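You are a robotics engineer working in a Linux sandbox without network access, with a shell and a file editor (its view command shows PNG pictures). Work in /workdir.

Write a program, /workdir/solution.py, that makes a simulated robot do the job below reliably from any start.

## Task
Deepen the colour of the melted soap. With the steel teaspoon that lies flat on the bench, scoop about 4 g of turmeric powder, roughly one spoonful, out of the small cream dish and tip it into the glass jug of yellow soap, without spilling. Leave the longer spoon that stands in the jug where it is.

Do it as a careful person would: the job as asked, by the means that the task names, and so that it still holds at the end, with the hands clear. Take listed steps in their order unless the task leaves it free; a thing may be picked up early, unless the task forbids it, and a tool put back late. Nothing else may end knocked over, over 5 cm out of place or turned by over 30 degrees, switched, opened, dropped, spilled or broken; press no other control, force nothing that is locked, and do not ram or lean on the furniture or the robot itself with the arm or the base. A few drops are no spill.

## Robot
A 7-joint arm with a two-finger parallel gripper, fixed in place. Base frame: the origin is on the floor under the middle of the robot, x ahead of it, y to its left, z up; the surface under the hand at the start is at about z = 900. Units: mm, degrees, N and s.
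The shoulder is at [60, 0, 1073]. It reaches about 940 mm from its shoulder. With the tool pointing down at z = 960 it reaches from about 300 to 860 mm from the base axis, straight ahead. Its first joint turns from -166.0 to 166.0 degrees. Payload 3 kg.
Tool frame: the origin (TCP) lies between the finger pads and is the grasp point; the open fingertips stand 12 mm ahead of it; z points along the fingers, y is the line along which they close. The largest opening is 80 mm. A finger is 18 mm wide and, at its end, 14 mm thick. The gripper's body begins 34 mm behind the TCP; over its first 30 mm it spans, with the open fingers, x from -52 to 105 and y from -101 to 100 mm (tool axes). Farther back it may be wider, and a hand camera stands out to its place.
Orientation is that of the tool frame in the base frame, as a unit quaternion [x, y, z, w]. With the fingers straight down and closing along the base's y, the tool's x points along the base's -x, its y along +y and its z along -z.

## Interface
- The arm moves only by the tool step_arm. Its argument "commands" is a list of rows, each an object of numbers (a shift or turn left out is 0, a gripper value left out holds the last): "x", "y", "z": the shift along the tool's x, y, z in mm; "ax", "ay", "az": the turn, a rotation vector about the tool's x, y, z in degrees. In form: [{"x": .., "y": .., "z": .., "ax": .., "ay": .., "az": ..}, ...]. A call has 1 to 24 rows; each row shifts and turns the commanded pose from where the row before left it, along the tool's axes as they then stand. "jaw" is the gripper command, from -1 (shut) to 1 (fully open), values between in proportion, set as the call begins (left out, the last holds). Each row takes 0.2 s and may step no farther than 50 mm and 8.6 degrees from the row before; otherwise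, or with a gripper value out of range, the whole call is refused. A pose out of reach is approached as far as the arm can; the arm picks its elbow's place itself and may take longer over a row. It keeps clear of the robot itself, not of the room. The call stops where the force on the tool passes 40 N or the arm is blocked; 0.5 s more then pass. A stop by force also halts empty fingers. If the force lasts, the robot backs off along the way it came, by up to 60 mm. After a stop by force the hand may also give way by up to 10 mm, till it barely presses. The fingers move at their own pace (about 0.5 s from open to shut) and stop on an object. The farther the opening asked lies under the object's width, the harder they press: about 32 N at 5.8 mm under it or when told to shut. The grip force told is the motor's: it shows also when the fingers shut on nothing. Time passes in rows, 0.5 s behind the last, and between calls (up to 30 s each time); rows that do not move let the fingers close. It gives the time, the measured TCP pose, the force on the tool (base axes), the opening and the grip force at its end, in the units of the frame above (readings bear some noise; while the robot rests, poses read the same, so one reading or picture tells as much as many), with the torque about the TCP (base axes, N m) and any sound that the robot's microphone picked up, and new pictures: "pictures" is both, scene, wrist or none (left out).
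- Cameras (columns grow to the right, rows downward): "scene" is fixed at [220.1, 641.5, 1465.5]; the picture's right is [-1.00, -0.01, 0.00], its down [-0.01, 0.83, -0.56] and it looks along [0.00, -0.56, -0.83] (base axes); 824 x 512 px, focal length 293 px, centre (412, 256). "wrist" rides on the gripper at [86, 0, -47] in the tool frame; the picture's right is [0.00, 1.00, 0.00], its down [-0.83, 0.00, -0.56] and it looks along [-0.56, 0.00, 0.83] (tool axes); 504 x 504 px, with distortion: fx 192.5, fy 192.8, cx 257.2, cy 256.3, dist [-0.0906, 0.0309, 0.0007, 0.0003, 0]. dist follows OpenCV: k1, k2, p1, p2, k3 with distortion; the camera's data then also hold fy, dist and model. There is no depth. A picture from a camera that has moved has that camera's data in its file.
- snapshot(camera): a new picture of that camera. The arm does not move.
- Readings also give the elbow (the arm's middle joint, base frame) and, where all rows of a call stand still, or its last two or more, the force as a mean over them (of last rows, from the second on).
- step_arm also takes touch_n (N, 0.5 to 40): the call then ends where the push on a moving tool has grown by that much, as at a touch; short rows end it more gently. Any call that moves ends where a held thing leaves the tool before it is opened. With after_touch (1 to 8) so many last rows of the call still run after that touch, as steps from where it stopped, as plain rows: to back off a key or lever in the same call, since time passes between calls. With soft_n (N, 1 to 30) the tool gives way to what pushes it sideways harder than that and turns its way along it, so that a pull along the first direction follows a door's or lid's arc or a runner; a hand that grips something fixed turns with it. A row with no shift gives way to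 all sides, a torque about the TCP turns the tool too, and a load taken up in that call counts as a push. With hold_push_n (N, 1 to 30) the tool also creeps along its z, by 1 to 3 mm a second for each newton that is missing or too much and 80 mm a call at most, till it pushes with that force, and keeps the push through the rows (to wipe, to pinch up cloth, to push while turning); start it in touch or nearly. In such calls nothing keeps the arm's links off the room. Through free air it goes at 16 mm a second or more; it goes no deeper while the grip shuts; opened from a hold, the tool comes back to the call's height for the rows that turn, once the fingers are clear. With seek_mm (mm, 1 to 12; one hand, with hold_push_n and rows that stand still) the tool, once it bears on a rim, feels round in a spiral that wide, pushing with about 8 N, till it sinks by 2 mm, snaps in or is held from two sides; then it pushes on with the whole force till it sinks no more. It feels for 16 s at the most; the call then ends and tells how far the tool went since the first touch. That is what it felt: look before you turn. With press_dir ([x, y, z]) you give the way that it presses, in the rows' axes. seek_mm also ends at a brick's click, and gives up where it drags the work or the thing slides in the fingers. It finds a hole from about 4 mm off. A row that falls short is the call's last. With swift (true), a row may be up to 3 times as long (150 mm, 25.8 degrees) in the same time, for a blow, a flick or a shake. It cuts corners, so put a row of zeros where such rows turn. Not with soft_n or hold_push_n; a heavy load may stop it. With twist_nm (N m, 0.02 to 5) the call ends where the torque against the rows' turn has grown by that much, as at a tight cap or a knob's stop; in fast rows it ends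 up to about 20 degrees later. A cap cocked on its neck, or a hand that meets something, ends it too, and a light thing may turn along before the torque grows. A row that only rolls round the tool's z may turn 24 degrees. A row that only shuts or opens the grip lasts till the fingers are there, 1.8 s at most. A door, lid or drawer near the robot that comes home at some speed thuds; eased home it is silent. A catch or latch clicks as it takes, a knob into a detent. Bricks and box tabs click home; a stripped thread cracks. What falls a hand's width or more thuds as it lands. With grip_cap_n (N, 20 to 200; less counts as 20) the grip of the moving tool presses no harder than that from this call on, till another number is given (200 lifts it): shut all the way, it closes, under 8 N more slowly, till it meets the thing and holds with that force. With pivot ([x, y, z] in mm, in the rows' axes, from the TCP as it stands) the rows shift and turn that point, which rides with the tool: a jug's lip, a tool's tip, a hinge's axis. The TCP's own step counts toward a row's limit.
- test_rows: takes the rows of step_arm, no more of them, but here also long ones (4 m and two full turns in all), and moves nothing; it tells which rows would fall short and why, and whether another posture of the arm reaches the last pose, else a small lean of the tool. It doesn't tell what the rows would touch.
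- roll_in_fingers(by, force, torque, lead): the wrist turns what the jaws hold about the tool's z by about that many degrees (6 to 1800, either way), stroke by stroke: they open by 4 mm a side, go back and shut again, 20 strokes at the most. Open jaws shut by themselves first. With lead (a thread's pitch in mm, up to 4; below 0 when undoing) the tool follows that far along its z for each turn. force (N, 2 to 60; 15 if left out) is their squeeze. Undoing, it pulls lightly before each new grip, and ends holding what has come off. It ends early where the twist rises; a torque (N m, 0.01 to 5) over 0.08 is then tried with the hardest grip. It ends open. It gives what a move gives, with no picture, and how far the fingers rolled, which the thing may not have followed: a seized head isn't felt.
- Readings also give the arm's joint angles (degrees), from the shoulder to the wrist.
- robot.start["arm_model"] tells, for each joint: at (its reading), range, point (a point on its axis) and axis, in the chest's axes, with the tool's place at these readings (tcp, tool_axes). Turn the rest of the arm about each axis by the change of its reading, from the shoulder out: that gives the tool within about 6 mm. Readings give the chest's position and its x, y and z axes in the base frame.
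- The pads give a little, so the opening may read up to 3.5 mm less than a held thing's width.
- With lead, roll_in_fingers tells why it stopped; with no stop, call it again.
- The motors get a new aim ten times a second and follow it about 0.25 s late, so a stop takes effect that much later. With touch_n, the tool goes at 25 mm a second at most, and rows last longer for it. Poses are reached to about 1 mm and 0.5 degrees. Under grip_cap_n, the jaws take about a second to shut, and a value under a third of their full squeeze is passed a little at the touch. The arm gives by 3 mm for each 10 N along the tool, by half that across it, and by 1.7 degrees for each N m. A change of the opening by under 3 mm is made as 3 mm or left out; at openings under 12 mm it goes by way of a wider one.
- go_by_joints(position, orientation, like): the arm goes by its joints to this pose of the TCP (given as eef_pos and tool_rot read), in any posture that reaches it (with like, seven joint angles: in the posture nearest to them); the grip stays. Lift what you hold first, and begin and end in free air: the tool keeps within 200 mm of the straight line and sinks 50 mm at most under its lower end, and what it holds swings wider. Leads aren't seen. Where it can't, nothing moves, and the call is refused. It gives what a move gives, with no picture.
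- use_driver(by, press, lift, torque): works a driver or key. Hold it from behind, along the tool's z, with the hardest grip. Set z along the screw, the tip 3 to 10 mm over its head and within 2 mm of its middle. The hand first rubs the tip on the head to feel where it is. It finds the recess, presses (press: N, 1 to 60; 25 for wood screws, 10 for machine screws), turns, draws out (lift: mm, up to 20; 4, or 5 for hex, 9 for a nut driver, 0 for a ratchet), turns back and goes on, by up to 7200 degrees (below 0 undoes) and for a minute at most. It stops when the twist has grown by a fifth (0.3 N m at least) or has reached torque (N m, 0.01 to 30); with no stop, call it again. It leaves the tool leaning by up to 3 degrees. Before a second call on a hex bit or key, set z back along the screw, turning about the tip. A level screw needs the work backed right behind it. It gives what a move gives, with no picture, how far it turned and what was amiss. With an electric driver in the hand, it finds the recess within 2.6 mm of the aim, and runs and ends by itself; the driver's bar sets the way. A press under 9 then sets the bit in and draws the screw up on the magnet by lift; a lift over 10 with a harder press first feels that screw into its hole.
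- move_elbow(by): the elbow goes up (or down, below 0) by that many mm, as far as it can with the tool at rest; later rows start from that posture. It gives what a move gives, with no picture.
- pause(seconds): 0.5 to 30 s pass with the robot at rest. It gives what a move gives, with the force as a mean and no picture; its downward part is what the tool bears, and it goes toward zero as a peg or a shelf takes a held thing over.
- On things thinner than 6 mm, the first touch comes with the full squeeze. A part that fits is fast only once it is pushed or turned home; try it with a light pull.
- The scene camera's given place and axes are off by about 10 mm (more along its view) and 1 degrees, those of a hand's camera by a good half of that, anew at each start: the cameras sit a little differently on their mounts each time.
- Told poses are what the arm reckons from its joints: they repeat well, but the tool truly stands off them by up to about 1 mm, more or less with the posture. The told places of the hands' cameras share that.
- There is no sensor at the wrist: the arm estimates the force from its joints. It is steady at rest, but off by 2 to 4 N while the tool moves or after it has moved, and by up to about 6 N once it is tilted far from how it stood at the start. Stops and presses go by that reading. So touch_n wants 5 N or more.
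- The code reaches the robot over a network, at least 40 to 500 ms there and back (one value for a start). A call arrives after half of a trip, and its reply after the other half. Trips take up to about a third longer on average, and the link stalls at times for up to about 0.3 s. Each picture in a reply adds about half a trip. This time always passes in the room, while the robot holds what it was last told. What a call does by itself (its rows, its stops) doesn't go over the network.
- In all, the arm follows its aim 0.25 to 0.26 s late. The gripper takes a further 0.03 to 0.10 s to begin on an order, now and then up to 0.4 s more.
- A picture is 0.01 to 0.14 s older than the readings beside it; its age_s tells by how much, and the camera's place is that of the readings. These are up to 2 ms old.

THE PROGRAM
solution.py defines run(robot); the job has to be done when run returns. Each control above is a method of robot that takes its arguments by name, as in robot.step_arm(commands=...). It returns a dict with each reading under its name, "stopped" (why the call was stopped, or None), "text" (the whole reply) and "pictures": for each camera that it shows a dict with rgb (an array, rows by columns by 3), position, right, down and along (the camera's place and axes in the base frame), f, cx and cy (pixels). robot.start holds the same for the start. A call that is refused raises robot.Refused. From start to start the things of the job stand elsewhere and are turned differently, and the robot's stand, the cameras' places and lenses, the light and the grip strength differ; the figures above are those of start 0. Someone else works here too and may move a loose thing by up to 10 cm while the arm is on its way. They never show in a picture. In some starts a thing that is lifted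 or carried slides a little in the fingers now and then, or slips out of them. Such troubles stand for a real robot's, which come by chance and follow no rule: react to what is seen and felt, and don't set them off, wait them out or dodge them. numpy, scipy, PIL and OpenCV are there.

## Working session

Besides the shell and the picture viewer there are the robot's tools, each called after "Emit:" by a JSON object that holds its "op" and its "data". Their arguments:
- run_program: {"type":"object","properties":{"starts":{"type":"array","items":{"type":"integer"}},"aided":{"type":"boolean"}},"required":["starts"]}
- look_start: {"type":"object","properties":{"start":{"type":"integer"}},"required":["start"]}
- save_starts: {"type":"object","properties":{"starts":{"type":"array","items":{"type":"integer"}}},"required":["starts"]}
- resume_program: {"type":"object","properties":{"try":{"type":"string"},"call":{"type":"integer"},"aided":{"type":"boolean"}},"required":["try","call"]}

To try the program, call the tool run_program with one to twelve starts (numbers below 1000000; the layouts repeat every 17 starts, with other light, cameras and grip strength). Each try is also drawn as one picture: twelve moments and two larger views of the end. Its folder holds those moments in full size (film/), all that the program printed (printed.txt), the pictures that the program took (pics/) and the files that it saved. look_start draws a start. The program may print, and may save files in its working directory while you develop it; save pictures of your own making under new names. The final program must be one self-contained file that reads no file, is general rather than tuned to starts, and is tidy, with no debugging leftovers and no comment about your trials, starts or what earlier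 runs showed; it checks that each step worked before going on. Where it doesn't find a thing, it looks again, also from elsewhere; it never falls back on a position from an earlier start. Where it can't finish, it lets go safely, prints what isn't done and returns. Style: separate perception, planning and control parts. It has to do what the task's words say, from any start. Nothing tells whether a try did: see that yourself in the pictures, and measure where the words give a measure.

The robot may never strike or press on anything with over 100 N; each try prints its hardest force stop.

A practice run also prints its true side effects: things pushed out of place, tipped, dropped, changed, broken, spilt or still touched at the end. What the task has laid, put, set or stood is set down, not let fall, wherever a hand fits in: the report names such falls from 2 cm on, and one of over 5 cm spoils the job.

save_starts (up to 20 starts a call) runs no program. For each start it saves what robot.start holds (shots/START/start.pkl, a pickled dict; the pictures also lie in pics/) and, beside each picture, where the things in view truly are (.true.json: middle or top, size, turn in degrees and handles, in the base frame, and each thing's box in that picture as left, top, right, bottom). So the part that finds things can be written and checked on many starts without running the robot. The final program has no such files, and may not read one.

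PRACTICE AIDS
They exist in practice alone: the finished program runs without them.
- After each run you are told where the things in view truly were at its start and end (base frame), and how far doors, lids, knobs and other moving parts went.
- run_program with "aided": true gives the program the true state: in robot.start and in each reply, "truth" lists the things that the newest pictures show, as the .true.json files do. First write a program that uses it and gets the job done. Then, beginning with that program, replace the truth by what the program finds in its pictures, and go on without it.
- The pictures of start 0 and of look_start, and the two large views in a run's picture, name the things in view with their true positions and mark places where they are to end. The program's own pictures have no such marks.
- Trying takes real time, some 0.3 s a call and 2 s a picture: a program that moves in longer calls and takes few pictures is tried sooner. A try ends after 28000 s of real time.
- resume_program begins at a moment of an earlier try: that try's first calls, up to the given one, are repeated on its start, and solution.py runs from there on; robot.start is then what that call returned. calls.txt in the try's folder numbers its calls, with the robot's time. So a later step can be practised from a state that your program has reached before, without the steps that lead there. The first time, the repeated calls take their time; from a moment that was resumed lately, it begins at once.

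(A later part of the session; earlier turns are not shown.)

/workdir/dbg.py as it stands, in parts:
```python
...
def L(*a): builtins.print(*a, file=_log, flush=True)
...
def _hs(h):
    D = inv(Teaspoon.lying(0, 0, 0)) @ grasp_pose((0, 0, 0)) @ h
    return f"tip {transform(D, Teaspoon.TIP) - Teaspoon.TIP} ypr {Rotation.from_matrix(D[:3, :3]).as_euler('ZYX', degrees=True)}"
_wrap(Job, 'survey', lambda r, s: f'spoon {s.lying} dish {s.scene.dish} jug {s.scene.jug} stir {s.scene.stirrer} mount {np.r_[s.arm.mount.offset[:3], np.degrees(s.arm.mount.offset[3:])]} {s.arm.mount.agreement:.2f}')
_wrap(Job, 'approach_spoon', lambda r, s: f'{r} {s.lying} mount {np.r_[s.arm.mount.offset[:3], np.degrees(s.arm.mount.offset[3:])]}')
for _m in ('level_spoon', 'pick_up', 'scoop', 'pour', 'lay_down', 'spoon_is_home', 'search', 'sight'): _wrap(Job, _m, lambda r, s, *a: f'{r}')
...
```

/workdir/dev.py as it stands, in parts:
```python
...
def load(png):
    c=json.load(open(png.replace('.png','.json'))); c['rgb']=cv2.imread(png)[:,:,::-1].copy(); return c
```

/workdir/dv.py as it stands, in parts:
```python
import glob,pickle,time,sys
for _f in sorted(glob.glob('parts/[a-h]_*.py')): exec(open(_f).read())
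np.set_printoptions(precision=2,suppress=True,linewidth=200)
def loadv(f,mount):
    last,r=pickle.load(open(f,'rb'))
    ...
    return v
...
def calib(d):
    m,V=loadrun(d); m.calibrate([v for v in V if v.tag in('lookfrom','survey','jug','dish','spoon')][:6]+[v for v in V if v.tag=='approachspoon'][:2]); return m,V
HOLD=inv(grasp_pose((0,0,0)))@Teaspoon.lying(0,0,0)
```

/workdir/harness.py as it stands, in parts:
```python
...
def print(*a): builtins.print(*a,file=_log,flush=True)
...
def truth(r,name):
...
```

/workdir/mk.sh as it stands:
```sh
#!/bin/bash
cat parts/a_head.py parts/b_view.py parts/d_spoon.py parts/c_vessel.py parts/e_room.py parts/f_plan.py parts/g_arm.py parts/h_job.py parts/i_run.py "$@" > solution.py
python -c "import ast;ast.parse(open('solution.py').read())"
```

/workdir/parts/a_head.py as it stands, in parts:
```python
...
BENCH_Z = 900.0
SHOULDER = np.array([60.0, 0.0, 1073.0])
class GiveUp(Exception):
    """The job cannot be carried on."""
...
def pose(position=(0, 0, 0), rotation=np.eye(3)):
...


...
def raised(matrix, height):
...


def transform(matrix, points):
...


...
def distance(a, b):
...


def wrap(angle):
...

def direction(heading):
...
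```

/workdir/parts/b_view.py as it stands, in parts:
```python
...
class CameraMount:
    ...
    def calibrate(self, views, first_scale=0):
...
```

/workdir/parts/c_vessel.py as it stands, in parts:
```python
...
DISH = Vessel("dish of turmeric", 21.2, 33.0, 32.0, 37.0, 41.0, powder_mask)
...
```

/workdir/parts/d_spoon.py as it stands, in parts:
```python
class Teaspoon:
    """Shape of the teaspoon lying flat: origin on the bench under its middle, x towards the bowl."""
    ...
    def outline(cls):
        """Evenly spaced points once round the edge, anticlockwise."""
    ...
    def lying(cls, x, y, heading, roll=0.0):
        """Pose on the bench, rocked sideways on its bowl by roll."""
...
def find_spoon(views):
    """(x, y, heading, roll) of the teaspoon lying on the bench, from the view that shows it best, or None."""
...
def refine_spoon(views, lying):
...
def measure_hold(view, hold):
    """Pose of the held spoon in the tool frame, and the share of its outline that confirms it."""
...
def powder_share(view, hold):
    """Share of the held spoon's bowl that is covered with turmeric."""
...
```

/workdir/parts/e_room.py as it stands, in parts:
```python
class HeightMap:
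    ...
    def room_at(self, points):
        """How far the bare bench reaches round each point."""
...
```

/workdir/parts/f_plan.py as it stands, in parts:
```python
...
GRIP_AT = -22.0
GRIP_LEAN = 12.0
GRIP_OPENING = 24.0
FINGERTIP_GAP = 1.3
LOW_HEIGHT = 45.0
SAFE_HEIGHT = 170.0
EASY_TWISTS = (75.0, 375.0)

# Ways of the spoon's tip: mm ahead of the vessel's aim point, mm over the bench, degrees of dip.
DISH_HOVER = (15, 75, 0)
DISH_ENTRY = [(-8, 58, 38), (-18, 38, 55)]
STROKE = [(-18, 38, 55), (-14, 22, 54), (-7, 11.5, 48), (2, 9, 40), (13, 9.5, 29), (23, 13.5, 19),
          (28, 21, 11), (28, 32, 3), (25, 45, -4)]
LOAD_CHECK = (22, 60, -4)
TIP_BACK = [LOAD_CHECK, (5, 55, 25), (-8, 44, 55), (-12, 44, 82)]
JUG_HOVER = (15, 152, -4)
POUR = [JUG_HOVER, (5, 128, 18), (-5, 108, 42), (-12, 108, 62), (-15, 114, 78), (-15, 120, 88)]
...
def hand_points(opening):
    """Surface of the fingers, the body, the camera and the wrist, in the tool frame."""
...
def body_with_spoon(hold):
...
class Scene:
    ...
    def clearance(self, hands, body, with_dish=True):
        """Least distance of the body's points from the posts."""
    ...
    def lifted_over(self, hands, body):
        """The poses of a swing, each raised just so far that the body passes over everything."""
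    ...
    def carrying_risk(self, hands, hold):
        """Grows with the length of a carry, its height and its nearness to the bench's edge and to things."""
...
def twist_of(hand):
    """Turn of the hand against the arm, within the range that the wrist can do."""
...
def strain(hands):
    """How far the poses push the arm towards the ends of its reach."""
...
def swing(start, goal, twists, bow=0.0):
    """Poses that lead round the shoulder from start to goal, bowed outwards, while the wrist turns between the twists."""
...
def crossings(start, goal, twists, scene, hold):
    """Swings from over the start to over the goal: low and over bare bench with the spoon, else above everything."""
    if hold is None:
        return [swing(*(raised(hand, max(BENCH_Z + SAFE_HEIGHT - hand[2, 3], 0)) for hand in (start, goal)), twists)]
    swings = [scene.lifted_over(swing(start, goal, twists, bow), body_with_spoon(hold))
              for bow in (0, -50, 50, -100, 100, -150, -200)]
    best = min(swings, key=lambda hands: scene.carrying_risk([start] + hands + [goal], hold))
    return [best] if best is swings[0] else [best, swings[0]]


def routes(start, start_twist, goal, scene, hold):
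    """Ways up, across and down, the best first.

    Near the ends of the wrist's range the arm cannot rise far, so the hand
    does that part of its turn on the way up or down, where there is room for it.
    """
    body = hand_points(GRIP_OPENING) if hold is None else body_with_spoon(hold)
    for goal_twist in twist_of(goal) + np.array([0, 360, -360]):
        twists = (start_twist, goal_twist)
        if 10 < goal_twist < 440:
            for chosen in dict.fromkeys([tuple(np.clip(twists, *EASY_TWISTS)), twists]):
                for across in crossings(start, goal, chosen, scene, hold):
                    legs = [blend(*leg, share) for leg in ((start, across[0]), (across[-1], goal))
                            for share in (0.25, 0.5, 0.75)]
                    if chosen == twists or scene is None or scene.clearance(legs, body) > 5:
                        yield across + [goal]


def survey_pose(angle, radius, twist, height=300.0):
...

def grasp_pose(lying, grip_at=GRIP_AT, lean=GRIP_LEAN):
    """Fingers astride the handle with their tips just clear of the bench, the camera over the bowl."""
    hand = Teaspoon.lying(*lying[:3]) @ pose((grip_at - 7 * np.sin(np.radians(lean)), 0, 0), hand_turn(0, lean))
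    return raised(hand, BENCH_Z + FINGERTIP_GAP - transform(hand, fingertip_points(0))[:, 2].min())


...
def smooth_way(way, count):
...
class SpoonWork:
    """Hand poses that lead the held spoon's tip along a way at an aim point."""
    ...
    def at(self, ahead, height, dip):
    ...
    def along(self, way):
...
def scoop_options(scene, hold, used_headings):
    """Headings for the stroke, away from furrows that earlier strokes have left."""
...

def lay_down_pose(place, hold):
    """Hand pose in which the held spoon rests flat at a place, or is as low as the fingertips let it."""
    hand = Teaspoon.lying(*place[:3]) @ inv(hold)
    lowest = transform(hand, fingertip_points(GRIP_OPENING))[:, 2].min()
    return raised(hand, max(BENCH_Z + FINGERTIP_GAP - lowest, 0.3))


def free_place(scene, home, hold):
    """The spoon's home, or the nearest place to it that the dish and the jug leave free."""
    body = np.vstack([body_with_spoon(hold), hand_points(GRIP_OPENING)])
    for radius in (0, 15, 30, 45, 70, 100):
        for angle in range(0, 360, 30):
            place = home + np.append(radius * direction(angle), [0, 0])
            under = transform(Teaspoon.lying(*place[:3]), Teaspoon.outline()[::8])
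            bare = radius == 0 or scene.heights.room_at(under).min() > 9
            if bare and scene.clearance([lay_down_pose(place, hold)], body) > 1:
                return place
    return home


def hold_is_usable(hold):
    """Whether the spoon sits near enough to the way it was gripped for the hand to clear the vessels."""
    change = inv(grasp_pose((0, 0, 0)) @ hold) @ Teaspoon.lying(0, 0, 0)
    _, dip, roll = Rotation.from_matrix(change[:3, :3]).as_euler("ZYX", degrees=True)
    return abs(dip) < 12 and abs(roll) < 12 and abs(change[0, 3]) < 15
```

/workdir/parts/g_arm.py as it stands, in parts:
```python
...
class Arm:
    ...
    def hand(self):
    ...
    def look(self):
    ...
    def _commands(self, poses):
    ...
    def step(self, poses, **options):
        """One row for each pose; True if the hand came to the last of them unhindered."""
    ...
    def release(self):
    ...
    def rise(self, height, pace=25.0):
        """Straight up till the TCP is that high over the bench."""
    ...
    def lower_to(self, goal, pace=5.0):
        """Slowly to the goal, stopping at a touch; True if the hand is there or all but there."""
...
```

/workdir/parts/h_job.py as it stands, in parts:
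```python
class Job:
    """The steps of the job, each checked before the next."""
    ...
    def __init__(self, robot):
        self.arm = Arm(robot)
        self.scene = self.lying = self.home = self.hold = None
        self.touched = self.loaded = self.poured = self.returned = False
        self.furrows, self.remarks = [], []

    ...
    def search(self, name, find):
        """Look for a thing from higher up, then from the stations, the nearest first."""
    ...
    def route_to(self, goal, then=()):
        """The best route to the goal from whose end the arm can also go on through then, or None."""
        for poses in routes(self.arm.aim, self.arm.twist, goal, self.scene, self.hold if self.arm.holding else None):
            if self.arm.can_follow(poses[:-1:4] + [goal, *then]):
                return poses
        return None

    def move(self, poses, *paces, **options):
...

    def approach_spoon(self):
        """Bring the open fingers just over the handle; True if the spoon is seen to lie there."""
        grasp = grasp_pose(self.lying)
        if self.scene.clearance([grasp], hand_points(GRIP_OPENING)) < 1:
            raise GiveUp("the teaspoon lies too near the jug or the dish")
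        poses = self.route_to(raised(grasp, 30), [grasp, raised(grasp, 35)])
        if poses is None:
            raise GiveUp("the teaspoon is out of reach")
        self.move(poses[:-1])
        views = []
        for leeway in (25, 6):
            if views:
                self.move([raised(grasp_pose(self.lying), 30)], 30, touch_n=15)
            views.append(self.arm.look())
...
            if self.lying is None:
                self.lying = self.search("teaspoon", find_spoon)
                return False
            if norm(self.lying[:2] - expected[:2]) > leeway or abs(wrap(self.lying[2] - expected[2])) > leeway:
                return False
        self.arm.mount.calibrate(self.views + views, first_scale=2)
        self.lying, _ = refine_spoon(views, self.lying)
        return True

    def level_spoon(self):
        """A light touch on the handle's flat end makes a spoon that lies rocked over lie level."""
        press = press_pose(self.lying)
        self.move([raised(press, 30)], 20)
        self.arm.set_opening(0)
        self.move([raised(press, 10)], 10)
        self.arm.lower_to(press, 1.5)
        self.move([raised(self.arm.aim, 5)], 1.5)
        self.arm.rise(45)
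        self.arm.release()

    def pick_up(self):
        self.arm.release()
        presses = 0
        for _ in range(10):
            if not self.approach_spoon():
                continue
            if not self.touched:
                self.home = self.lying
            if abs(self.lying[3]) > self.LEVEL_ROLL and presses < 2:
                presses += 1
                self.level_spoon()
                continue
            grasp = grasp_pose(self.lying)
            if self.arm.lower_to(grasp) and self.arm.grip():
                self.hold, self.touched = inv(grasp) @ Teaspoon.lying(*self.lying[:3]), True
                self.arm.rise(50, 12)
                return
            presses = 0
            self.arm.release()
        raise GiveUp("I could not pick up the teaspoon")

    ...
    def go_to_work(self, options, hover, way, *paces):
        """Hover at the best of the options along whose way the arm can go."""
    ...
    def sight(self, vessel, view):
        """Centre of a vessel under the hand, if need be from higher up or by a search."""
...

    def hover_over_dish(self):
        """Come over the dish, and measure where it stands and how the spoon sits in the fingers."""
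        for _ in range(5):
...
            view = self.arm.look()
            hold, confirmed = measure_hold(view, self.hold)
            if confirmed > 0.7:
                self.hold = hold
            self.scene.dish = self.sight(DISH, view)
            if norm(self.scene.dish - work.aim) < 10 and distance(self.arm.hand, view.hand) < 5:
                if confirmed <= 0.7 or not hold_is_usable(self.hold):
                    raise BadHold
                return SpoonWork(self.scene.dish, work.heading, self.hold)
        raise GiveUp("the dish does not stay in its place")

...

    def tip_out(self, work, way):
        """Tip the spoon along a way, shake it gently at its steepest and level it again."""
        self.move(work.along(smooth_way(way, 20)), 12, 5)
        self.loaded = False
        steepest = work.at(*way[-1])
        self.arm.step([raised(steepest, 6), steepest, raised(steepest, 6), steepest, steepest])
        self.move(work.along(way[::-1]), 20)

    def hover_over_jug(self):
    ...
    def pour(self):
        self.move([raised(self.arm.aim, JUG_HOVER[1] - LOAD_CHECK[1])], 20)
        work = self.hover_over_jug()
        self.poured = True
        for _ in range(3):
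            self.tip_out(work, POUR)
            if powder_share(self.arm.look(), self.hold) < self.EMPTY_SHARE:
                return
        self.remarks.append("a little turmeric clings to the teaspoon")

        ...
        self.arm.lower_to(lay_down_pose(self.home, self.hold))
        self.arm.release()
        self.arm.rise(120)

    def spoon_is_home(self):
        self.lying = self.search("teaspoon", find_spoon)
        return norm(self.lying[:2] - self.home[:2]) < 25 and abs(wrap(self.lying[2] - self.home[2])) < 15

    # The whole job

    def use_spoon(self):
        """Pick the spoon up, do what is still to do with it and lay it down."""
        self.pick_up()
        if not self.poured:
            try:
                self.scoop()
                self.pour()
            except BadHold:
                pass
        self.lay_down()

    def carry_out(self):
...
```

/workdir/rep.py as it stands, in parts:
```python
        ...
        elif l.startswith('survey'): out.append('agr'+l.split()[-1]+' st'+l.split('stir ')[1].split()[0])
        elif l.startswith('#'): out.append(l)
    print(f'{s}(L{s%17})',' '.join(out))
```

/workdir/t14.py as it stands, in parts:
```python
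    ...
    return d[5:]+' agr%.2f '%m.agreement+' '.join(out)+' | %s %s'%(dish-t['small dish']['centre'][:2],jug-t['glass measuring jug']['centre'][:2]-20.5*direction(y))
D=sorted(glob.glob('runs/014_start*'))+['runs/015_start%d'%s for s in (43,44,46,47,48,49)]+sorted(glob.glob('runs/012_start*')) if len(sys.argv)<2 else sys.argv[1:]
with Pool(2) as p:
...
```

View /workdir/v/a.png

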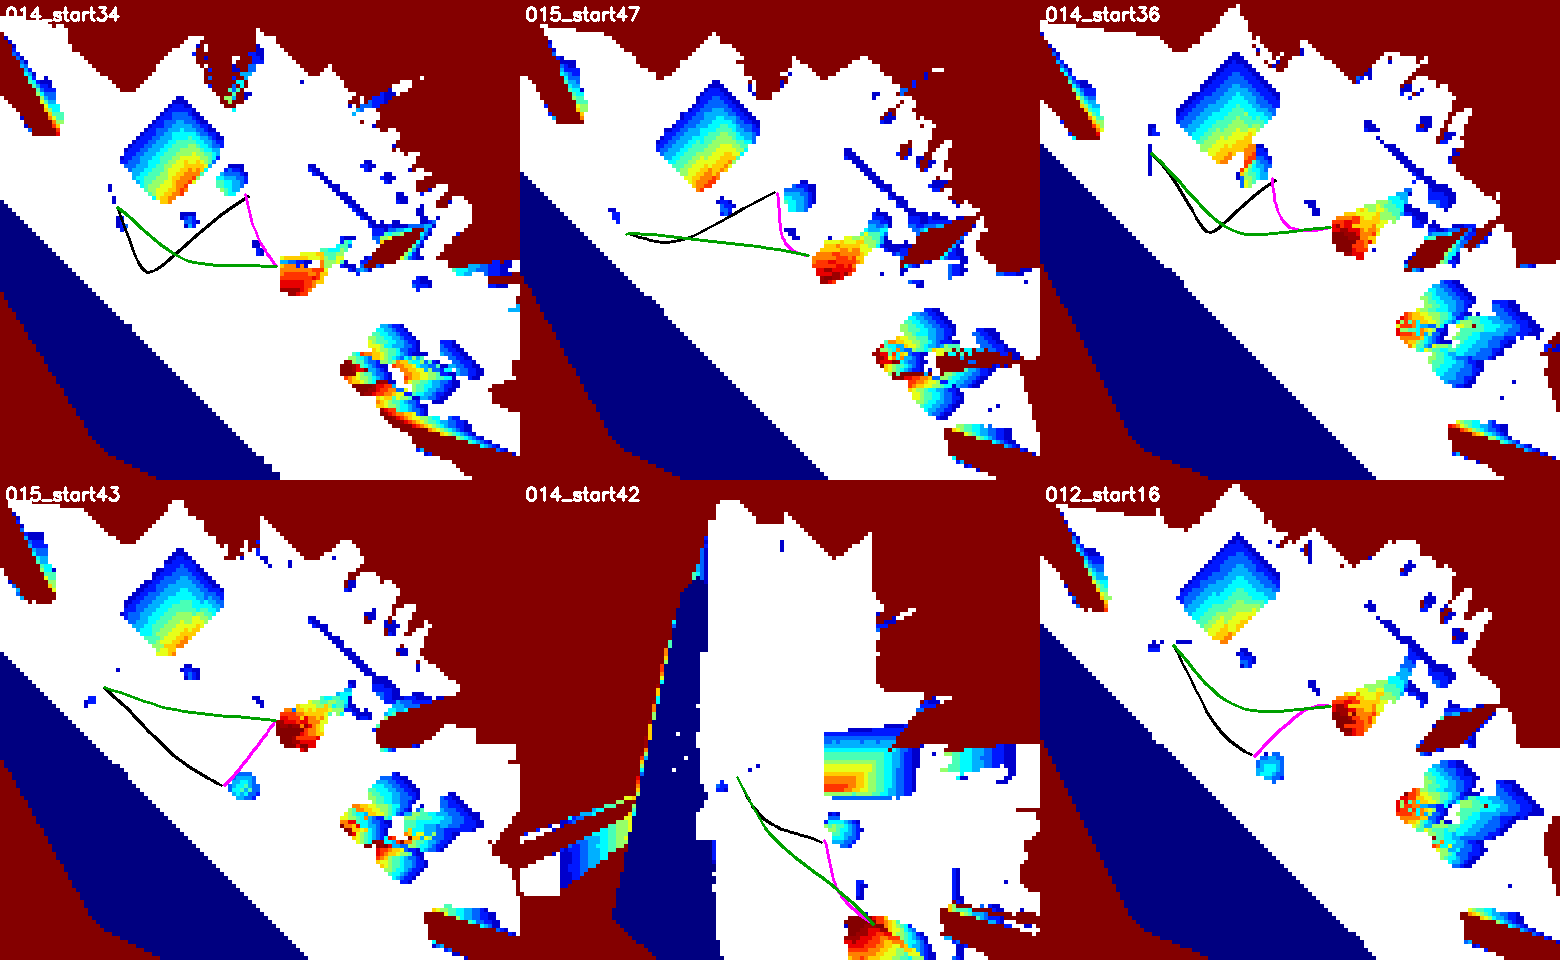

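```bash
cd /workdir && cat > e4.py <<'EOF'

def run(robot):
    job = Job(robot); arm = job.arm
    for st in job.STATIONS: job.move(job.route_to(survey_pose(*st)))
    dish = SpoonWork(SHOULDER[:2] + 560 * direction(55), 55 + 275, inv(grasp_pose((0, 0, 0))) @ Teaspoon.lying(0, 0, 0)).at(*DISH_HOVER)
    for r in (300, 380, 450, 520, 600, 700, 790):
        for az in (50, 75, 98):
            out = []
            for tw in (5, 20, 30, 40, 50, 60):
                grasp = grasp_pose((*(SHOULDER[:2] + r * direction(az)), az + tw)); res = ''
                for k, poses in enumerate(routes(arm.aim, arm.twist, raised(grasp, 30), None, None)):
                    chain = poses[:-1:4] + [poses[-1], grasp, raised(grasp, 35)]
                    t = robot.test_rows(commands=arm._commands(chain))['text']
                    if 'fall short' in t: res += 'x'; continue
                    t0 = twist_of(grasp); turned = np.cumsum([wrap(twist_of(b) - twist_of(a)) for a, b in zip([arm.aim] + poses, poses)])[-1] + arm.twist
                    ok = False
                    for h in (60, 130):
                        sw = swing(raised(grasp, h - 15), dish, np.clip((turned, 275), *EASY_TWISTS))
                        t = robot.test_rows(commands=arm._commands(chain + sw[::4]))['text']
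                        res += '-' if 'fall short' in t else '+'
                    res += '%.0f' % turned; break
                out.append(res)
            L(r, az, out)
EOF
./mk.sh dbg.py e4.py
```

```text
(no output)
```

Emit:
{"op": "run_program", "data": {"starts": [47], "aided": true}}

```text
start 47: the program ran to its end; ended at 87 s after 398 calls; force stops 0; side effects: none; picture: runs/021_start47/film.png
truly, at the start (base frame, mm): teaspoon middle [62.0, 508.0, 907.0], turned 117.0 degrees; small dish middle [484.0, 592.0, 916.0], turned 62.0 degrees; glass measuring jug middle [593.0, 426.0, 954.0], turned 151.0 degrees
truly, at the end (base frame, mm): teaspoon middle [62.0, 508.0, 907.0], turned 117.0 degrees; small dish middle [484.0, 592.0, 916.0], turned 62.0 degrees; glass measuring jug middle [593.0, 426.0, 954.0], turned 151.0 degrees; kitchen scale tare button middle [243.0, 639.0, 919.0], slid to -0.0 (shut 0.0, open 2.0); stirring spoon middle [602.0, 460.0, 965.0], turned -147.0 degrees; kitchen scale middle [265.0, 739.0, 909.0], turned -45.0 degrees; lemongrass oil bottle middle [680.0, 485.0, 939.0], turned -35.0 degrees
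truly, parts that move: spray button slides from 0 (shut) to 6 (open) mm: -0 at the start, -0 to -0 on the way, -0 at the end; kitchen scale tare button slides from 0 (shut) to 2 (open) mm: -0 at the start, -0 to -0 on the way, -0 at the end
```

```bash
cd /workdir && ls runs | tail -5; grep -v step runs/021_start47/log.txt
```

```text
015_start48
015_start49
016_start47
017_start47
021_start47
300 50 ['x', 'xxxx', 'xxxx', 'xxxx', 'xxxx', '++64']
300 75 ['x', 'xxxx', 'xxxx', 'xxxx', 'xxxx', '++64']
300 98 ['x', 'xxxx', 'xxxx', 'xxxx', 'xxxx', '++64']
380 50 ['++365', '++381', '++392', '++402', '++53', '++63']
380 75 ['++365', '++381', '++392', '++402', '++53', '++63']
380 98 ['++365', '++381', '++392', '++402', '++53', '++63']
450 50 ['++365', '++381', '++392', '++402', '++52', '++63']
450 75 ['++365', '++381', '++392', '++402', '++52', '++63']
450 98 ['++365', '++381', '++392', '++402', '++52', '++63']
520 50 ['++365', '++381', '++391', '++402', '++52', '++62']
520 75 ['++365', 'xxxx', '--391', '--402', '++52', '++62']
520 98 ['++365', 'xxxx', 'xx++31', 'xx++42', '++52', '++62']
600 50 ['++365', '++381', '++391', '++401', '++52', '++62']
600 75 ['++365', '++381', '++391', '++401', '++52', '++62']
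600 98 ['++365', '++381', '++391', '++401', '++52', '++62']
700 50 ['++365', '++381', '++391', '++401', '++52', '++62']
700 75 ['++365', '++381', '++391', '++401', '++52', '++62']
700 98 ['++365', '++381', '++391', '++401', '++52', '++62']
790 50 ['++365', '++381', '++391', '++401', '++51', '++61']
790 75 ['++365', '++381', '++391', '++401', '++51', '++61']
790 98 ['++365', '++381', '++391', '++401', '++51', '++61']
```

```bash
cd /workdir && python - <<'EOF'
p='parts/f_plan.py'; s=open(p).read()
old=s[s.index("    if hold is None:\n        return [swing"):s.index("def routes(")]
s=s.replace(old,'''    if hold is None:
        ends = [raised(hand, max(BENCH_Z + SAFE_HEIGHT - hand[2, 3], 0)) for hand in (start, goal)]
        return [swing(*ends, twists, bow) for bow in BOWS]
    swings = [scene.lifted_over(swing(start, goal, twists, bow), body_with_spoon(hold)) for bow in BOWS]
    return sorted(swings, key=lambda hands: scene.carrying_risk([start] + hands + [goal], hold))


''')
s=s.replace('''EASY_TWISTS = (75.0, 375.0)
''','''EASY_TWISTS = (75.0, 375.0)
BOWS = (0, -50, 50, -100, 100, -150, 150, -200)
''')
open(p,'w').write(s)
s=open('e4.py').read()
s=s.replace("(300, 380, 450, 520, 600, 700, 790)","(330, 480, 500, 520, 540, 560)").replace("(50, 75, 98)","(75, 98)").replace("(5, 20, 30, 40, 50, 60)","(-10, 5, 12, 20, 30, 40)").replace("res += 'x'","res += 'x' if k % 8 < 7 else 'X'")
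open('e4.py','w').write(s)
EOF
./mk.sh dbg.py e4.py
```

```text
(no output)
```

Emit:
{"op": "run_program", "data": {"starts": [47], "aided": true}}

```text
start 47: the program ran to its end; ended at 88 s after 399 calls; force stops 0; side effects: none; picture: runs/022_start47/film.png
truly, at the start (base frame, mm): teaspoon middle [62.0, 508.0, 907.0], turned 117.0 degrees; small dish middle [484.0, 592.0, 916.0], turned 62.0 degrees; glass measuring jug middle [593.0, 426.0, 954.0], turned 151.0 degrees
truly, at the end (base frame, mm): teaspoon middle [62.0, 508.0, 907.0], turned 117.0 degrees; small dish middle [484.0, 592.0, 916.0], turned 62.0 degrees; glass measuring jug middle [593.0, 426.0, 954.0], turned 151.0 degrees; kitchen scale tare button middle [243.0, 639.0, 919.0], slid to -0.0 (shut 0.0, open 2.0); stirring spoon middle [602.0, 460.0, 965.0], turned -147.0 degrees; kitchen scale middle [265.0, 739.0, 909.0], turned -45.0 degrees; lemongrass oil bottle middle [680.0, 485.0, 939.0], turned -35.0 degrees
truly, parts that move: spray button slides from 0 (shut) to 6 (open) mm: -0 at the start, -0 to -0 on the way, -0 at the end; kitchen scale tare button slides from 0 (shut) to 2 (open) mm: -0 at the start, -0 to -0 on the way, -0 at the end
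```

```bash
cd /workdir && grep -v step runs/022_start47/log.txt
```

```text
330 75 ['xxxxxxxX', 'xxxxxxxX', 'xxxxxxxXxxxxxxxXxxxxxxxX', 'xxxxxxxXxxxxxxxX++21', '++392', '++403']
330 98 ['xxxxxxxX', 'xxxxxxxX', 'xxxxxxxXxxxxxxxXxxxxxxxX', 'xxxxxxxXxxxxxxxXxxxxxxxXxxxxxxxX', '++392', '++403']
480 75 ['++349', '++365', '++373', '++381', '++391', '++402']
480 98 ['++349', '++365', '++373', '++381', 'xxxx++391', 'xxxx++402']
500 75 ['++350', '++365', '++373', '++381', '++391', '++402']
500 98 ['++350', '++365', '++373', 'xxxx++381', 'xxxx++391', 'xxxx++402']
520 75 ['++350', '++365', '++373', 'xxxx++381', '--391', '--402']
520 98 ['++350', '++365', '++373', 'xxxx++381', 'xxxx++391', 'xxxx++402']
540 75 ['++350', '++365', '++373', '++381', 'xxxx++391', 'xxxx++402']
540 98 ['++350', '++365', '++373', '++381', 'xxxx++391', 'xxxx++402']
560 75 ['++350', '++365', '++373', '++381', 'xxxx++391', 'xxxx++402']
560 98 ['++350', '++365', '++373', '++381', 'xxxx++391', 'xxxx++402']
```

```bash
cd /workdir && cat > t19.py <<'EOF'
import sys,glob,pickle,cv2,numpy as np
cols=[]
for a in sys.argv[1:]:
    d,g=a.split(':'); col=[]
    for t in ('hoveroverdish','scoop','hoveroverjug'):
        f=sorted(glob.glob(f'runs/{d}/snap*_{t}.pkl'))
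        im=pickle.load(open(f[-1],'rb'))[1]['pictures']['wrist']['rgb'][130:270,215:300,::-1].copy() if f else np.zeros((140,85,3),np.uint8)
        im=cv2.resize(im,None,fx=2.5,fy=2.5,interpolation=cv2.INTER_CUBIC)
        cv2.putText(im,d.split('start')[-1]+' '+g+'g',(2,18),0,.6,(0,0,255),2); col.append(im)
    cols.append(np.vstack(col))
cv2.imwrite('v/a.png',np.hstack(cols))
EOF
python t19.py 015_start46:3 015_start44:4 015_start48:4 015_start34:5 015_start37:5 015_start39:5 015_start41:6; python rep.py 015
```

```text
34(L0) agr0.93 st42 A+-1 g6.5 tw80 [-4.6 -1. -15.5] [0.1 9.5 1.9] q0.97 p0.98 tw270
37(L3) agr0.96 st45 A+-3 g6.5 SHORT t29.1 n5 [99.9 499.2 950. ] err [0.5 0.2 -2.2] o 0.0 F [-0.8, 0.0, 0.5] stopped in row 5: the held thing left the tool; the commanded pose is no pick_up RAISED Dropped() search spoon_ A+3 g6.5 SHORT t46.3 n8 [123.6 344.2 979.9] err [-1.9 20.3 -3.9] o 0.0 F [-2.7, -0.4, 1.4] stopped in row 7: the held thing left the tool; the commanded pose i go_to_work RAISED Dropped() scoop RAISED Dropped() search spoon_! A+-16 touch err [-0.1 -0.1 3.6] level_ A+-3 g6.2 SHORT t80.0 n5 [109.3 421.6 950. ] err [0.2 -0.4 0.9] o 0.0 F [-1.2, 0.8, -0.2] stopped in row 5: the held thing left the tool; the commanded pose is  pick_up RAISED Dropped() search spoon_! A+-3 g6.5 tw270 [1.4 -1.1 0.8] [-0.1 -0.5 -2.2] q0.96 p0.94 tw260
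39(L5) agr0.97 st42 search A- A+3 g6.6 tw280 [1.9 0.3 -5.6] [0.1 3.2 1.3] q0.94 p1.00 tw270
41(L7) agr0.97 st45 A+-4 g6.5 SHORT t28.5 n5 [-3.8 490.3 950. ] err [0.1 0.1 -0.1] o 0.0 F [0.8, -0.1, -0.8] stopped in row 5: the held thing left the tool; the commanded pose is n pick_up RAISED Dropped() search spoon_ A+-3 g6.5 SHORT t45.6 n19 [172.1 395.2 979.9] err [-91.6 58.5 -5.9] o 0.0 F [0.1, -0.5, -0.6] stopped in row 9: the held thing left the tool; the commanded pose go_to_work RAISED Dropped() scoop RAISED Dropped() search spoon_! A+-3 g6.5 tw270 [0.3 -0.3 1.1] [-0.1 -0.6 -1.8] q0.97 p1.00 tw270
43(L9) agr0.96 st42 A+-2 g6.2 SHORT t35.5 n24 [326. 324.1 979.9] err [-118.5 178.7 88.5] o 0.0 F [0.2, 1.7, -1.7] stopped in row 11: the held thing left the tool; the commanded pos go_to_work RAISED Dropped() scoop RAISED Dropped() search RAISED GiveUp('I could not find the teaspoon again') spoon_is_home RAISED GiveUp('I could not find the teaspoon again')
44(L10) agr0.88 st42 A+-2 g6.4 tw290 [-0.6 -1.3 -2. ] [0.1 1.1 -0.5] q0.96 p0.85 tw260
46(L12) agr0.96 st42 A+-2 g6.5 tw270 [0.6 -1. -0.5] [-0.4 0.2 -2.2] q0.93 p0.78 tw270
47(L13) agr0.89 st42 A+-2 g6.1 go_to_work RAISED GiveUp('the arm cannot work there') scoop RAISED GiveUp('the arm cannot work there')
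48(L14) agr0.95 st36 A+-2 g6.2 tw80 [-7.2 0.3 -11.2] [-0.2 6.8 1. ] q1.00 p0.97 tw90
49(L15) survey RAISED GiveUp('I could not find the teaspoon')
```

View /workdir/v/a.png

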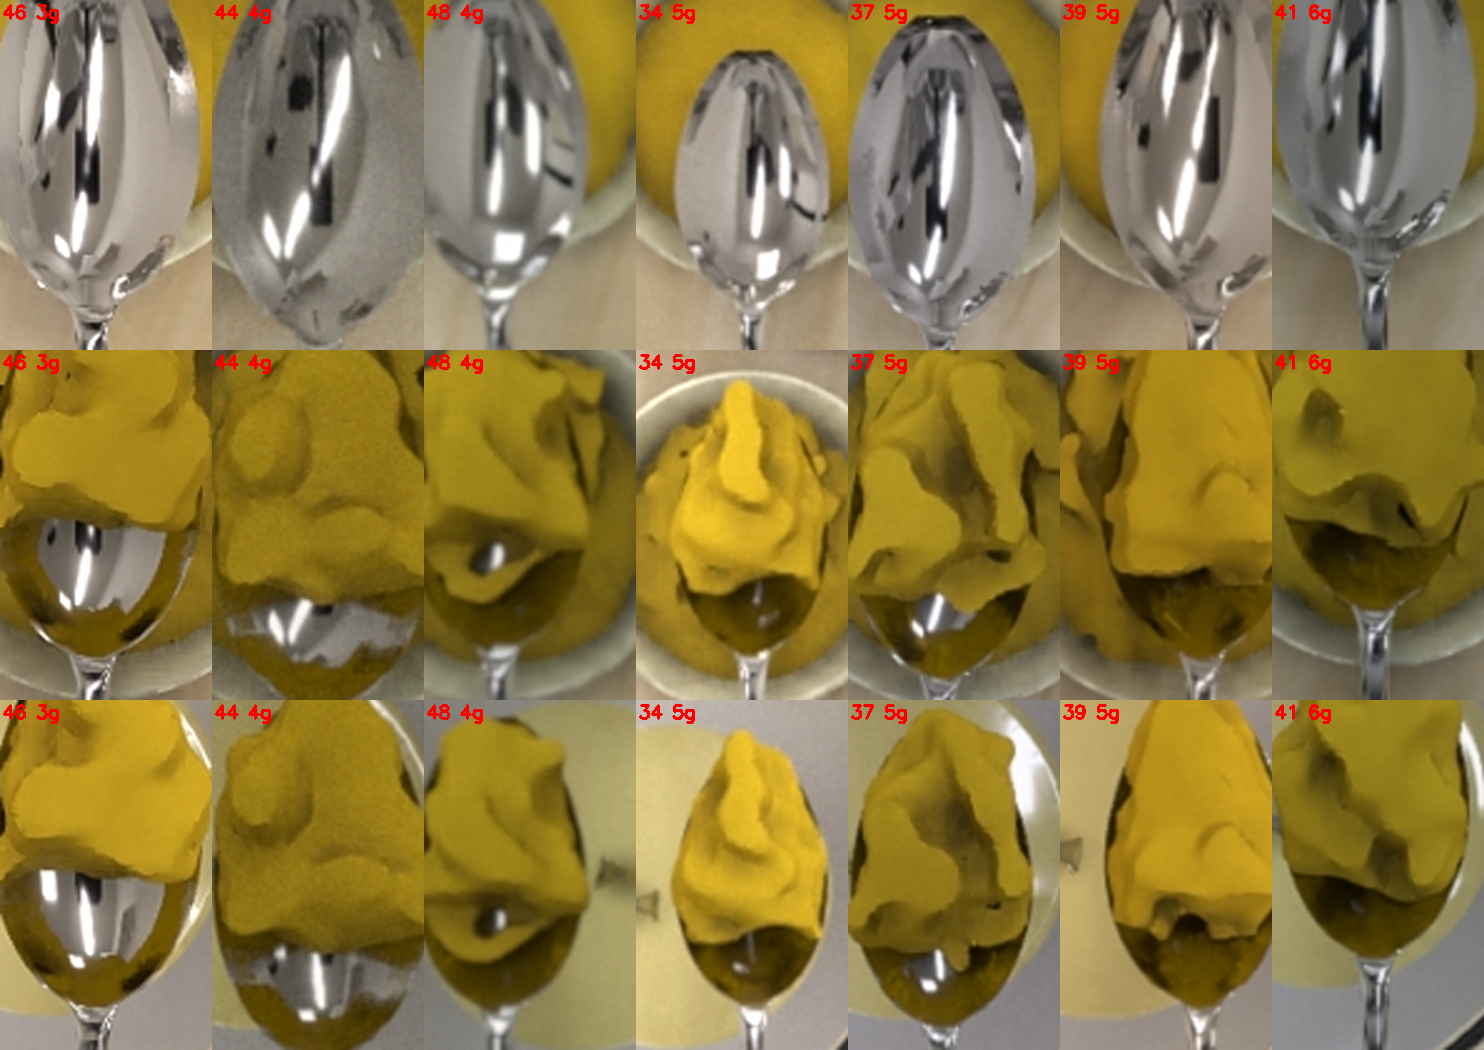

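```bash
cd /workdir && cat > t20.py <<'EOF'
exec(open('dv.py').read())
def hs(h,ref):
    D = inv(ref) @ h
    return f"tip {transform(D, Teaspoon.TIP) - Teaspoon.TIP} ypr {Rotation.from_matrix(D[:3, :3]).as_euler('ZYX', degrees=True)}"
np.set_printoptions(precision=1)
for d in sorted(glob.glob('runs/014_start*'))+['runs/015_start%d'%s for s in (34,37,39,41,44,46,48)]:
    m,V=calib(d)
    v=[v for v in V if v.tag=='hoveroverdish'][-1]; h,q=measure_hold(v,HOLD); t=v.truth['teaspoon']
    a=[u for u in V[:V.index(v)] if u.tag=='approachspoon'][-1]; l,_=refine_spoon([a],find_spoon([a]))
    h0,q0=measure_hold(a,inv(a.hand)@Teaspoon.lying(*l))
    S=v.hand@h; S0=v.hand@HOLD
    print(d[5:],hs(h,HOLD),'q%.2f'%q,'| true z',t['centre'][2],'tilt',t['tilt'],'meas z %.1f'%transform(S,(0,0,7))[2],'nom z %.1f'%transform(S0,(0,0,7))[2],'| on bench tip dz %.1f'%(transform(a.hand@h0,Teaspoon.TIP)[2]-910),'camz %.1f'%m.offset[2])
EOF
python t20.py; cat cfg.py; sed -n 1,40p clear.py
```

```text
014_start34 tip [-1.6 -0.4 -9.8] ypr [0.3 5.9 1.3] q0.98 | true z 969.0 tilt 7 meas z 969.9 nom z 972.5 | on bench tip dz 0.0 camz -11.0
014_start36 tip [ 0.3  0.7 -6.3] ypr [-0.   3.8 -0.7] q0.98 | true z 970.0 tilt 4 meas z 970.4 nom z 972.0 | on bench tip dz 1.4 camz -10.6
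014_start37 tip [-2.3 -0.9 -6.6] ypr [-0.1  3.9  0.6] q0.97 | true z 970.0 tilt 4 meas z 970.5 nom z 972.2 | on bench tip dz -0.3 camz -7.7
014_start38 tip [-0.8  1.2  0.1] ypr [ 0.2 -0.1 -0.4] q0.96 | true z 971.0 tilt 2 meas z 971.7 nom z 971.7 | on bench tip dz 1.0 camz -7.6
014_start39 tip [  0.6  -0.1 -15.4] ypr [0.  9.4 1.6] q0.94 | true z 967.0 tilt 10 meas z 967.8 nom z 971.7 | on bench tip dz -0.2 camz 4.4
014_start40 tip [ 1.7  0.3 -0.6] ypr [-0.2  0.4 -2.8] q0.97 | true z 972.0 tilt 0 meas z 972.0 nom z 972.2 | on bench tip dz -0.0 camz -5.3
014_start41 tip [1.9 0.3 0.4] ypr [ 0.6 -0.2  2.3] q0.98 | true z 973.0 tilt 5 meas z 972.4 nom z 972.2 | on bench tip dz -0.1 camz -1.9
014_start42 tip [-2.3 -0.2  0.1] ypr [-0.3 -0.1 -2.9] q0.97 | true z 971.0 tilt 1 meas z 971.4 nom z 971.5 | on bench tip dz -2.2 camz -4.7
015_start34 tip [ -4.5  -0.9 -15.6] ypr [0.1 9.5 1.9] q0.97 | true z 967.0 tilt 9 meas z 968.8 nom z 972.7 | on bench tip dz 0.2 camz -10.9
015_start37 tip [ 1.1 -1.2  0.6] ypr [-0.1 -0.4 -2.2] q0.96 | true z 971.0 tilt 0 meas z 971.5 nom z 971.4 | on bench tip dz 0.5 camz -7.8
015_start39 tip [ 1.9  0.3 -5.6] ypr [0.1 3.2 1.3] q0.94 | true z 969.0 tilt 5 meas z 969.7 nom z 971.3 | on bench tip dz 0.6 camz 4.3
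015_start41 tip [-0.1 -0.3  0.9] ypr [-0.1 -0.6 -1.6] q0.98 | true z 972.0 tilt 1 meas z 971.3 nom z 971.1 | on bench tip dz 0.1 camz -2.0
015_start44 tip [-0.5 -1.3 -2.1] ypr [ 0.1  1.1 -0.5] q0.96 | true z 971.0 tilt 3 meas z 971.6 nom z 972.3 | on bench tip dz 1.2 camz 6.5
015_start46 tip [ 0.5 -0.8 -0.4] ypr [-0.4  0.2 -2.1] q0.93 | true z 972.0 tilt 0 meas z 971.8 nom z 972.0 | on bench tip dz -0.0 camz 2.7
015_start48 tip [ -7.3   0.3 -11.3] ypr [-0.2  6.9  1. ] q1.00 | true z 969.0 tilt 7 meas z 969.5 nom z 972.4 | on bench tip dz 0.4 camz 2.3
SURVEY=True
STROKES={'deep':[(-20,36,56),(-16,22,55),(-8,11,49),(2,8.5,40),(13,9,29),(23,13,19),(28,21,11),(28,32,3),(25,45,-4)]}
def choose(robot,key): return 'deep',STROKES['deep']
def after(A,at,D): pass
import numpy as np,sys
from scipy.interpolate import PchipInterpolator
exec(open('cfg.py').read())
inner=np.array([(0,4),(15,4.3),(22,5.5),(27.5,9),(31,13),(33.5,18),(35,24),(37.5,32),(40.5,32)])
prof=np.concatenate([np.linspace(a,b,30) for a,b in zip(inner,inner[1:])])
xs=np.array([-70,-50,-35,-20,0,15,22,27,33,40,49,58,65,70]); zb=np.array([0,.5,3,6.5,10.5,12.5,12.5,10.5,5.5,1.5,0,1.3,4.5,9.5])
pts=[(x,0,np.interp(x,xs,zb)) for x in range(-30,71)]
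for x in range(27,71):
    w=np.interp(x,[27,32,38,46,55,62,67,70],[3,9.5,13,14.5,13,10,6,2]); zr=np.interp(x,[27,70],[13,10]); b=np.interp(x,xs,zb)
    for s in (.4,.7,.9,1): pts.append((x,w*s,b+(zr-b)*s**2.3))
pts=np.array(pts)-[70,0,10]
for n,ST in STROKES.items():
    K=np.array(ST,float); u=np.r_[0,np.cumsum(np.hypot(np.hypot(*np.diff(K[:,:2],axis=0).T),np.diff(K[:,2])*.7))]
    f=PchipInterpolator(u,K); out=[]
    for x,z,p in f(np.linspace(0,u[-1],25)):
        c,s=np.cos(np.radians(p)),np.sin(np.radians(p))
        X=x+pts[:,0]*c+pts[:,2]*s; Z=z-pts[:,0]*s+pts[:,2]*c; r=np.hypot(X,pts[:,1])
        d=np.hypot(r[:,None]-prof[:,0],Z[:,None]-prof[:,1]).min(1)*np.where((r<40.5)&(Z<np.interp(r,*inner.T)),-1,1)
        out.append(f'{d.min():.1f}@{pts[d.argmin(),0]+70:.0f}')
    print(n,' '.join(out))
```

```bash
cd /workdir && python - <<'EOF'
p='parts/f_plan.py'; s=open(p).read()
s=s.replace('''GRIP_LEAN = 12.0
''','''GRIP_LEAN = 12.0
OTHER_LEANS = (-8.0, 30.0)
''')
s=s.replace("def grasp_pose(lying, grip_at=GRIP_AT, lean=GRIP_LEAN):","def grasp_pose(lying, lean=GRIP_LEAN):").replace("pose((grip_at - 7","pose((GRIP_AT - 7")
s=s.replace('''STROKE = [(-18, 38, 55), (-14, 22, 54), (-7, 11.5, 48), (2, 9, 40), (13, 9.5, 29), (23, 13.5, 19),
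          (28, 21, 11), (28, 32, 3), (25, 45, -4)]
LOAD_CHECK = (22, 60, -4)''','''STROKE = [(-18, 38, 55), (-14, 23, 54), (-7, 12.7, 48), (2, 10.2, 40), (13, 10.7, 29), (23, 14.7, 19),
          (28, 22, 11), (28, 32, 3), (25, 45, -5)]
LOAD_CHECK = (22, 60, -6)''')
s=s.replace("JUG_HOVER = (15, 152, -4)","JUG_HOVER = (15, 156, -6)")
old=s[s.index("def free_place"):s.index("def hold_is_usable")]
s=s.replace(old,'''def free_places(scene, home, hold):
    """Places for the spoon that leave room for the hand: its home first, then bare bench near it."""
    body = np.vstack([body_with_spoon(hold), hand_points(GRIP_OPENING)])
    near = [home + np.append(radius * direction(angle), [0, 0])
            for radius in (15, 30, 45, 70, 100) for angle in range(0, 360, 45)]
    near.sort(key=lambda place: norm(place - home) + 3 * strain([grasp_pose(place)]))
    for place in [home] + near:
        under = transform(Teaspoon.lying(*place[:3]), Teaspoon.outline()[::8])
        if ((place is home or scene.heights.room_at(under).min() > 9)
                and scene.clearance([lay_down_pose(place, hold)], body) > 1):
            yield place


''')
open(p,'w').write(s)

p='parts/h_job.py'; s=open(p).read()
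s=s.replace("self.scene = self.lying = self.home = self.hold = None","self.scene = self.views = self.lying = self.home = self.place = self.hold = None")
s=s.replace('''        """The best route to the goal from whose end the arm can also go on through then, or None."""''','''        """The best route to the goal from which the arm can go on through then and back up, or None."""''')
s=s.replace("poses[:-1:4] + [goal, *then])","poses[:-1:4] + [goal, *then, poses[-2]])")
old=s[s.index("    def approach_spoon"):s.index("    def level_spoon")]
s=s.replace(old,'''    def hover_over_spoon(self):
        """Come high over the handle; returns a lean of the hand at which it can be gripped."""
        for lean in (GRIP_LEAN, *OTHER_LEANS):
            grasp = grasp_pose(self.lying, lean)
            if self.scene.clearance([grasp], hand_points(GRIP_OPENING)) > 1:
                poses = self.route_to(raised(grasp, 30), [grasp])
                if poses:
                    self.move(poses[:-1])
                    return lean
        raise GiveUp("the hand cannot get at the teaspoon")

    def approach_spoon(self):
        """Bring the open fingers just over the handle; returns the grasp, or None if the spoon lies elsewhere."""
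        lean, views = self.hover_over_spoon(), []
        for leeway in (25, 6):
            if views:
                self.move([raised(grasp_pose(self.lying, lean), 30)], 30, touch_n=15)
            views.append(self.arm.look())
            expected, self.lying = self.lying, find_spoon(views[-1:])
            if self.lying is None:
                self.lying = self.search("teaspoon", find_spoon)
                return None
            if norm(self.lying[:2] - expected[:2]) > leeway or abs(wrap(self.lying[2] - expected[2])) > leeway:
                return None
        self.arm.mount.calibrate(self.views + views, first_scale=2)
        self.lying, _ = refine_spoon(views, self.lying)
        return grasp_pose(self.lying, lean)

''')
s=s.replace('''            if not self.approach_spoon():
                continue
            if not self.touched:
                self.home = self.lying
''','''            grasp = self.approach_spoon()
            if grasp is None:
                continue
            if not self.touched:
                self.home = self.place = self.lying
''')
s=s.replace('''            grasp = grasp_pose(self.lying)
            if self.arm.lower_to(grasp)''','''            if self.arm.lower_to(grasp)''')
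old=s[s.index("    def hover_over_dish"):s.index("    def tip_out")]
s=s.replace(old,'''    def check_hold(self, view):
        """Measure how the empty spoon sits in the fingers; True if the view shows that clearly."""
        hold, confirmed = measure_hold(view, self.hold)
        if confirmed > 0.7:
            self.hold = hold
        return confirmed > 0.7

    def hover_over_dish(self):
        """Come over the dish and measure where it stands; returns the heading for the stroke."""
        for _ in range(5):
            work = self.go_to_work(scoop_options(self.scene, self.hold, self.furrows), DISH_HOVER, STROKE[::2])
            view = self.arm.look()
            measured = self.check_hold(view)
            self.scene.dish = self.sight(DISH, view)
            if norm(self.scene.dish - work.aim) < 10 and distance(self.arm.hand, view.hand) < 5:
                if not measured or not hold_is_usable(self.hold):
                    raise BadHold
                return work.heading
        raise GiveUp("the dish does not stay in its place")

    def scoop(self):
        for _ in range(3):
            heading = self.hover_over_dish()
            self.move(SpoonWork(self.scene.dish, heading, self.hold).along(DISH_ENTRY), 15)
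            self.check_hold(self.arm.look())
            work = SpoonWork(self.scene.dish, heading, self.hold)
            self.move([work.at(*STROKE[0])], 10)
            self.furrows.append(heading)
            self.loaded = True
            finished = self.arm.step(work.along(smooth_way(STROKE, 24)))
            if not finished:
                self.move([raised(self.arm.aim, 35)], 5)
            self.move([work.at(*LOAD_CHECK)], 8)
            if finished and powder_share(self.arm.look(), self.hold) > self.FULL_SHARE:
                return
            self.tip_out(work, TIP_BACK)
        raise GiveUp("I could not get a spoonful out of the dish")

''')
s=s.replace('''            if powder_share(self.arm.look(), self.hold) < self.EMPTY_SHARE:
                return
''','''            view = self.arm.look()
            self.check_hold(view)
            if powder_share(view, self.hold) < self.EMPTY_SHARE:
                return
''')
old=s[s.index("    def lay_down"):s.index("    # The whole job")]
s=s.replace(old,'''    def hover_over_home(self):
        """Come just over a free place from which the spoon could also be taken again."""
        for place in free_places(self.scene, self.home, self.hold):
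            rest = lay_down_pose(place, self.hold)
            poses = self.route_to(raised(rest, 30), [rest, grasp_pose(place)])
            if poses:
                self.move(poses)
                return place
        raise GiveUp("the hand cannot get at the teaspoon's place")

    def lay_down(self):
        self.place = self.hover_over_home()
        self.check_hold(self.arm.look())
        self.arm.lower_to(lay_down_pose(self.place, self.hold))
        self.arm.release()
        self.arm.rise(120)

    def spoon_is_home(self):
        self.lying = self.search("teaspoon", find_spoon)
        return norm(self.lying[:2] - self.place[:2]) < 20 and abs(wrap(self.lying[2] - self.place[2])) < 15

''')
s=s.replace('''        if not self.poured:
            try:
                self.scoop()
                self.pour()
            except BadHold:
                pass
''','''        if not self.poured and hold_is_usable(self.hold):
            with suppress(BadHold):
                self.scoop()
                self.pour()
''')
open(p,'w').write(s)

s=open('dbg.py').read()
s=s.replace("lambda r, s: f'{r} {s.lying} mount","lambda r, s: f'{r is not None} {s.lying} mount")
open('dbg.py','w').write(s)
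EOF
cat > e3.py <<'EOF'

def _pour(self):
    self.move([raised(self.arm.aim, JUG_HOVER[1] - LOAD_CHECK[1])], 20)
    self.hover_over_jug()
    raise SystemError
Job.pour = _pour
Job.FULL_SHARE = 0
def run(robot):
    try: Job(robot).carry_out()
    except SystemError: pass
    except GiveUp as e: print('GIVEUP', e)
EOF
sed -i "s/elif l.startswith('#')/elif l.startswith('NOGO'): out.append('x')\n        elif l.startswith('#')/" rep.py
./mk.sh dbg.py e3.py
```

```text
(no output)
```

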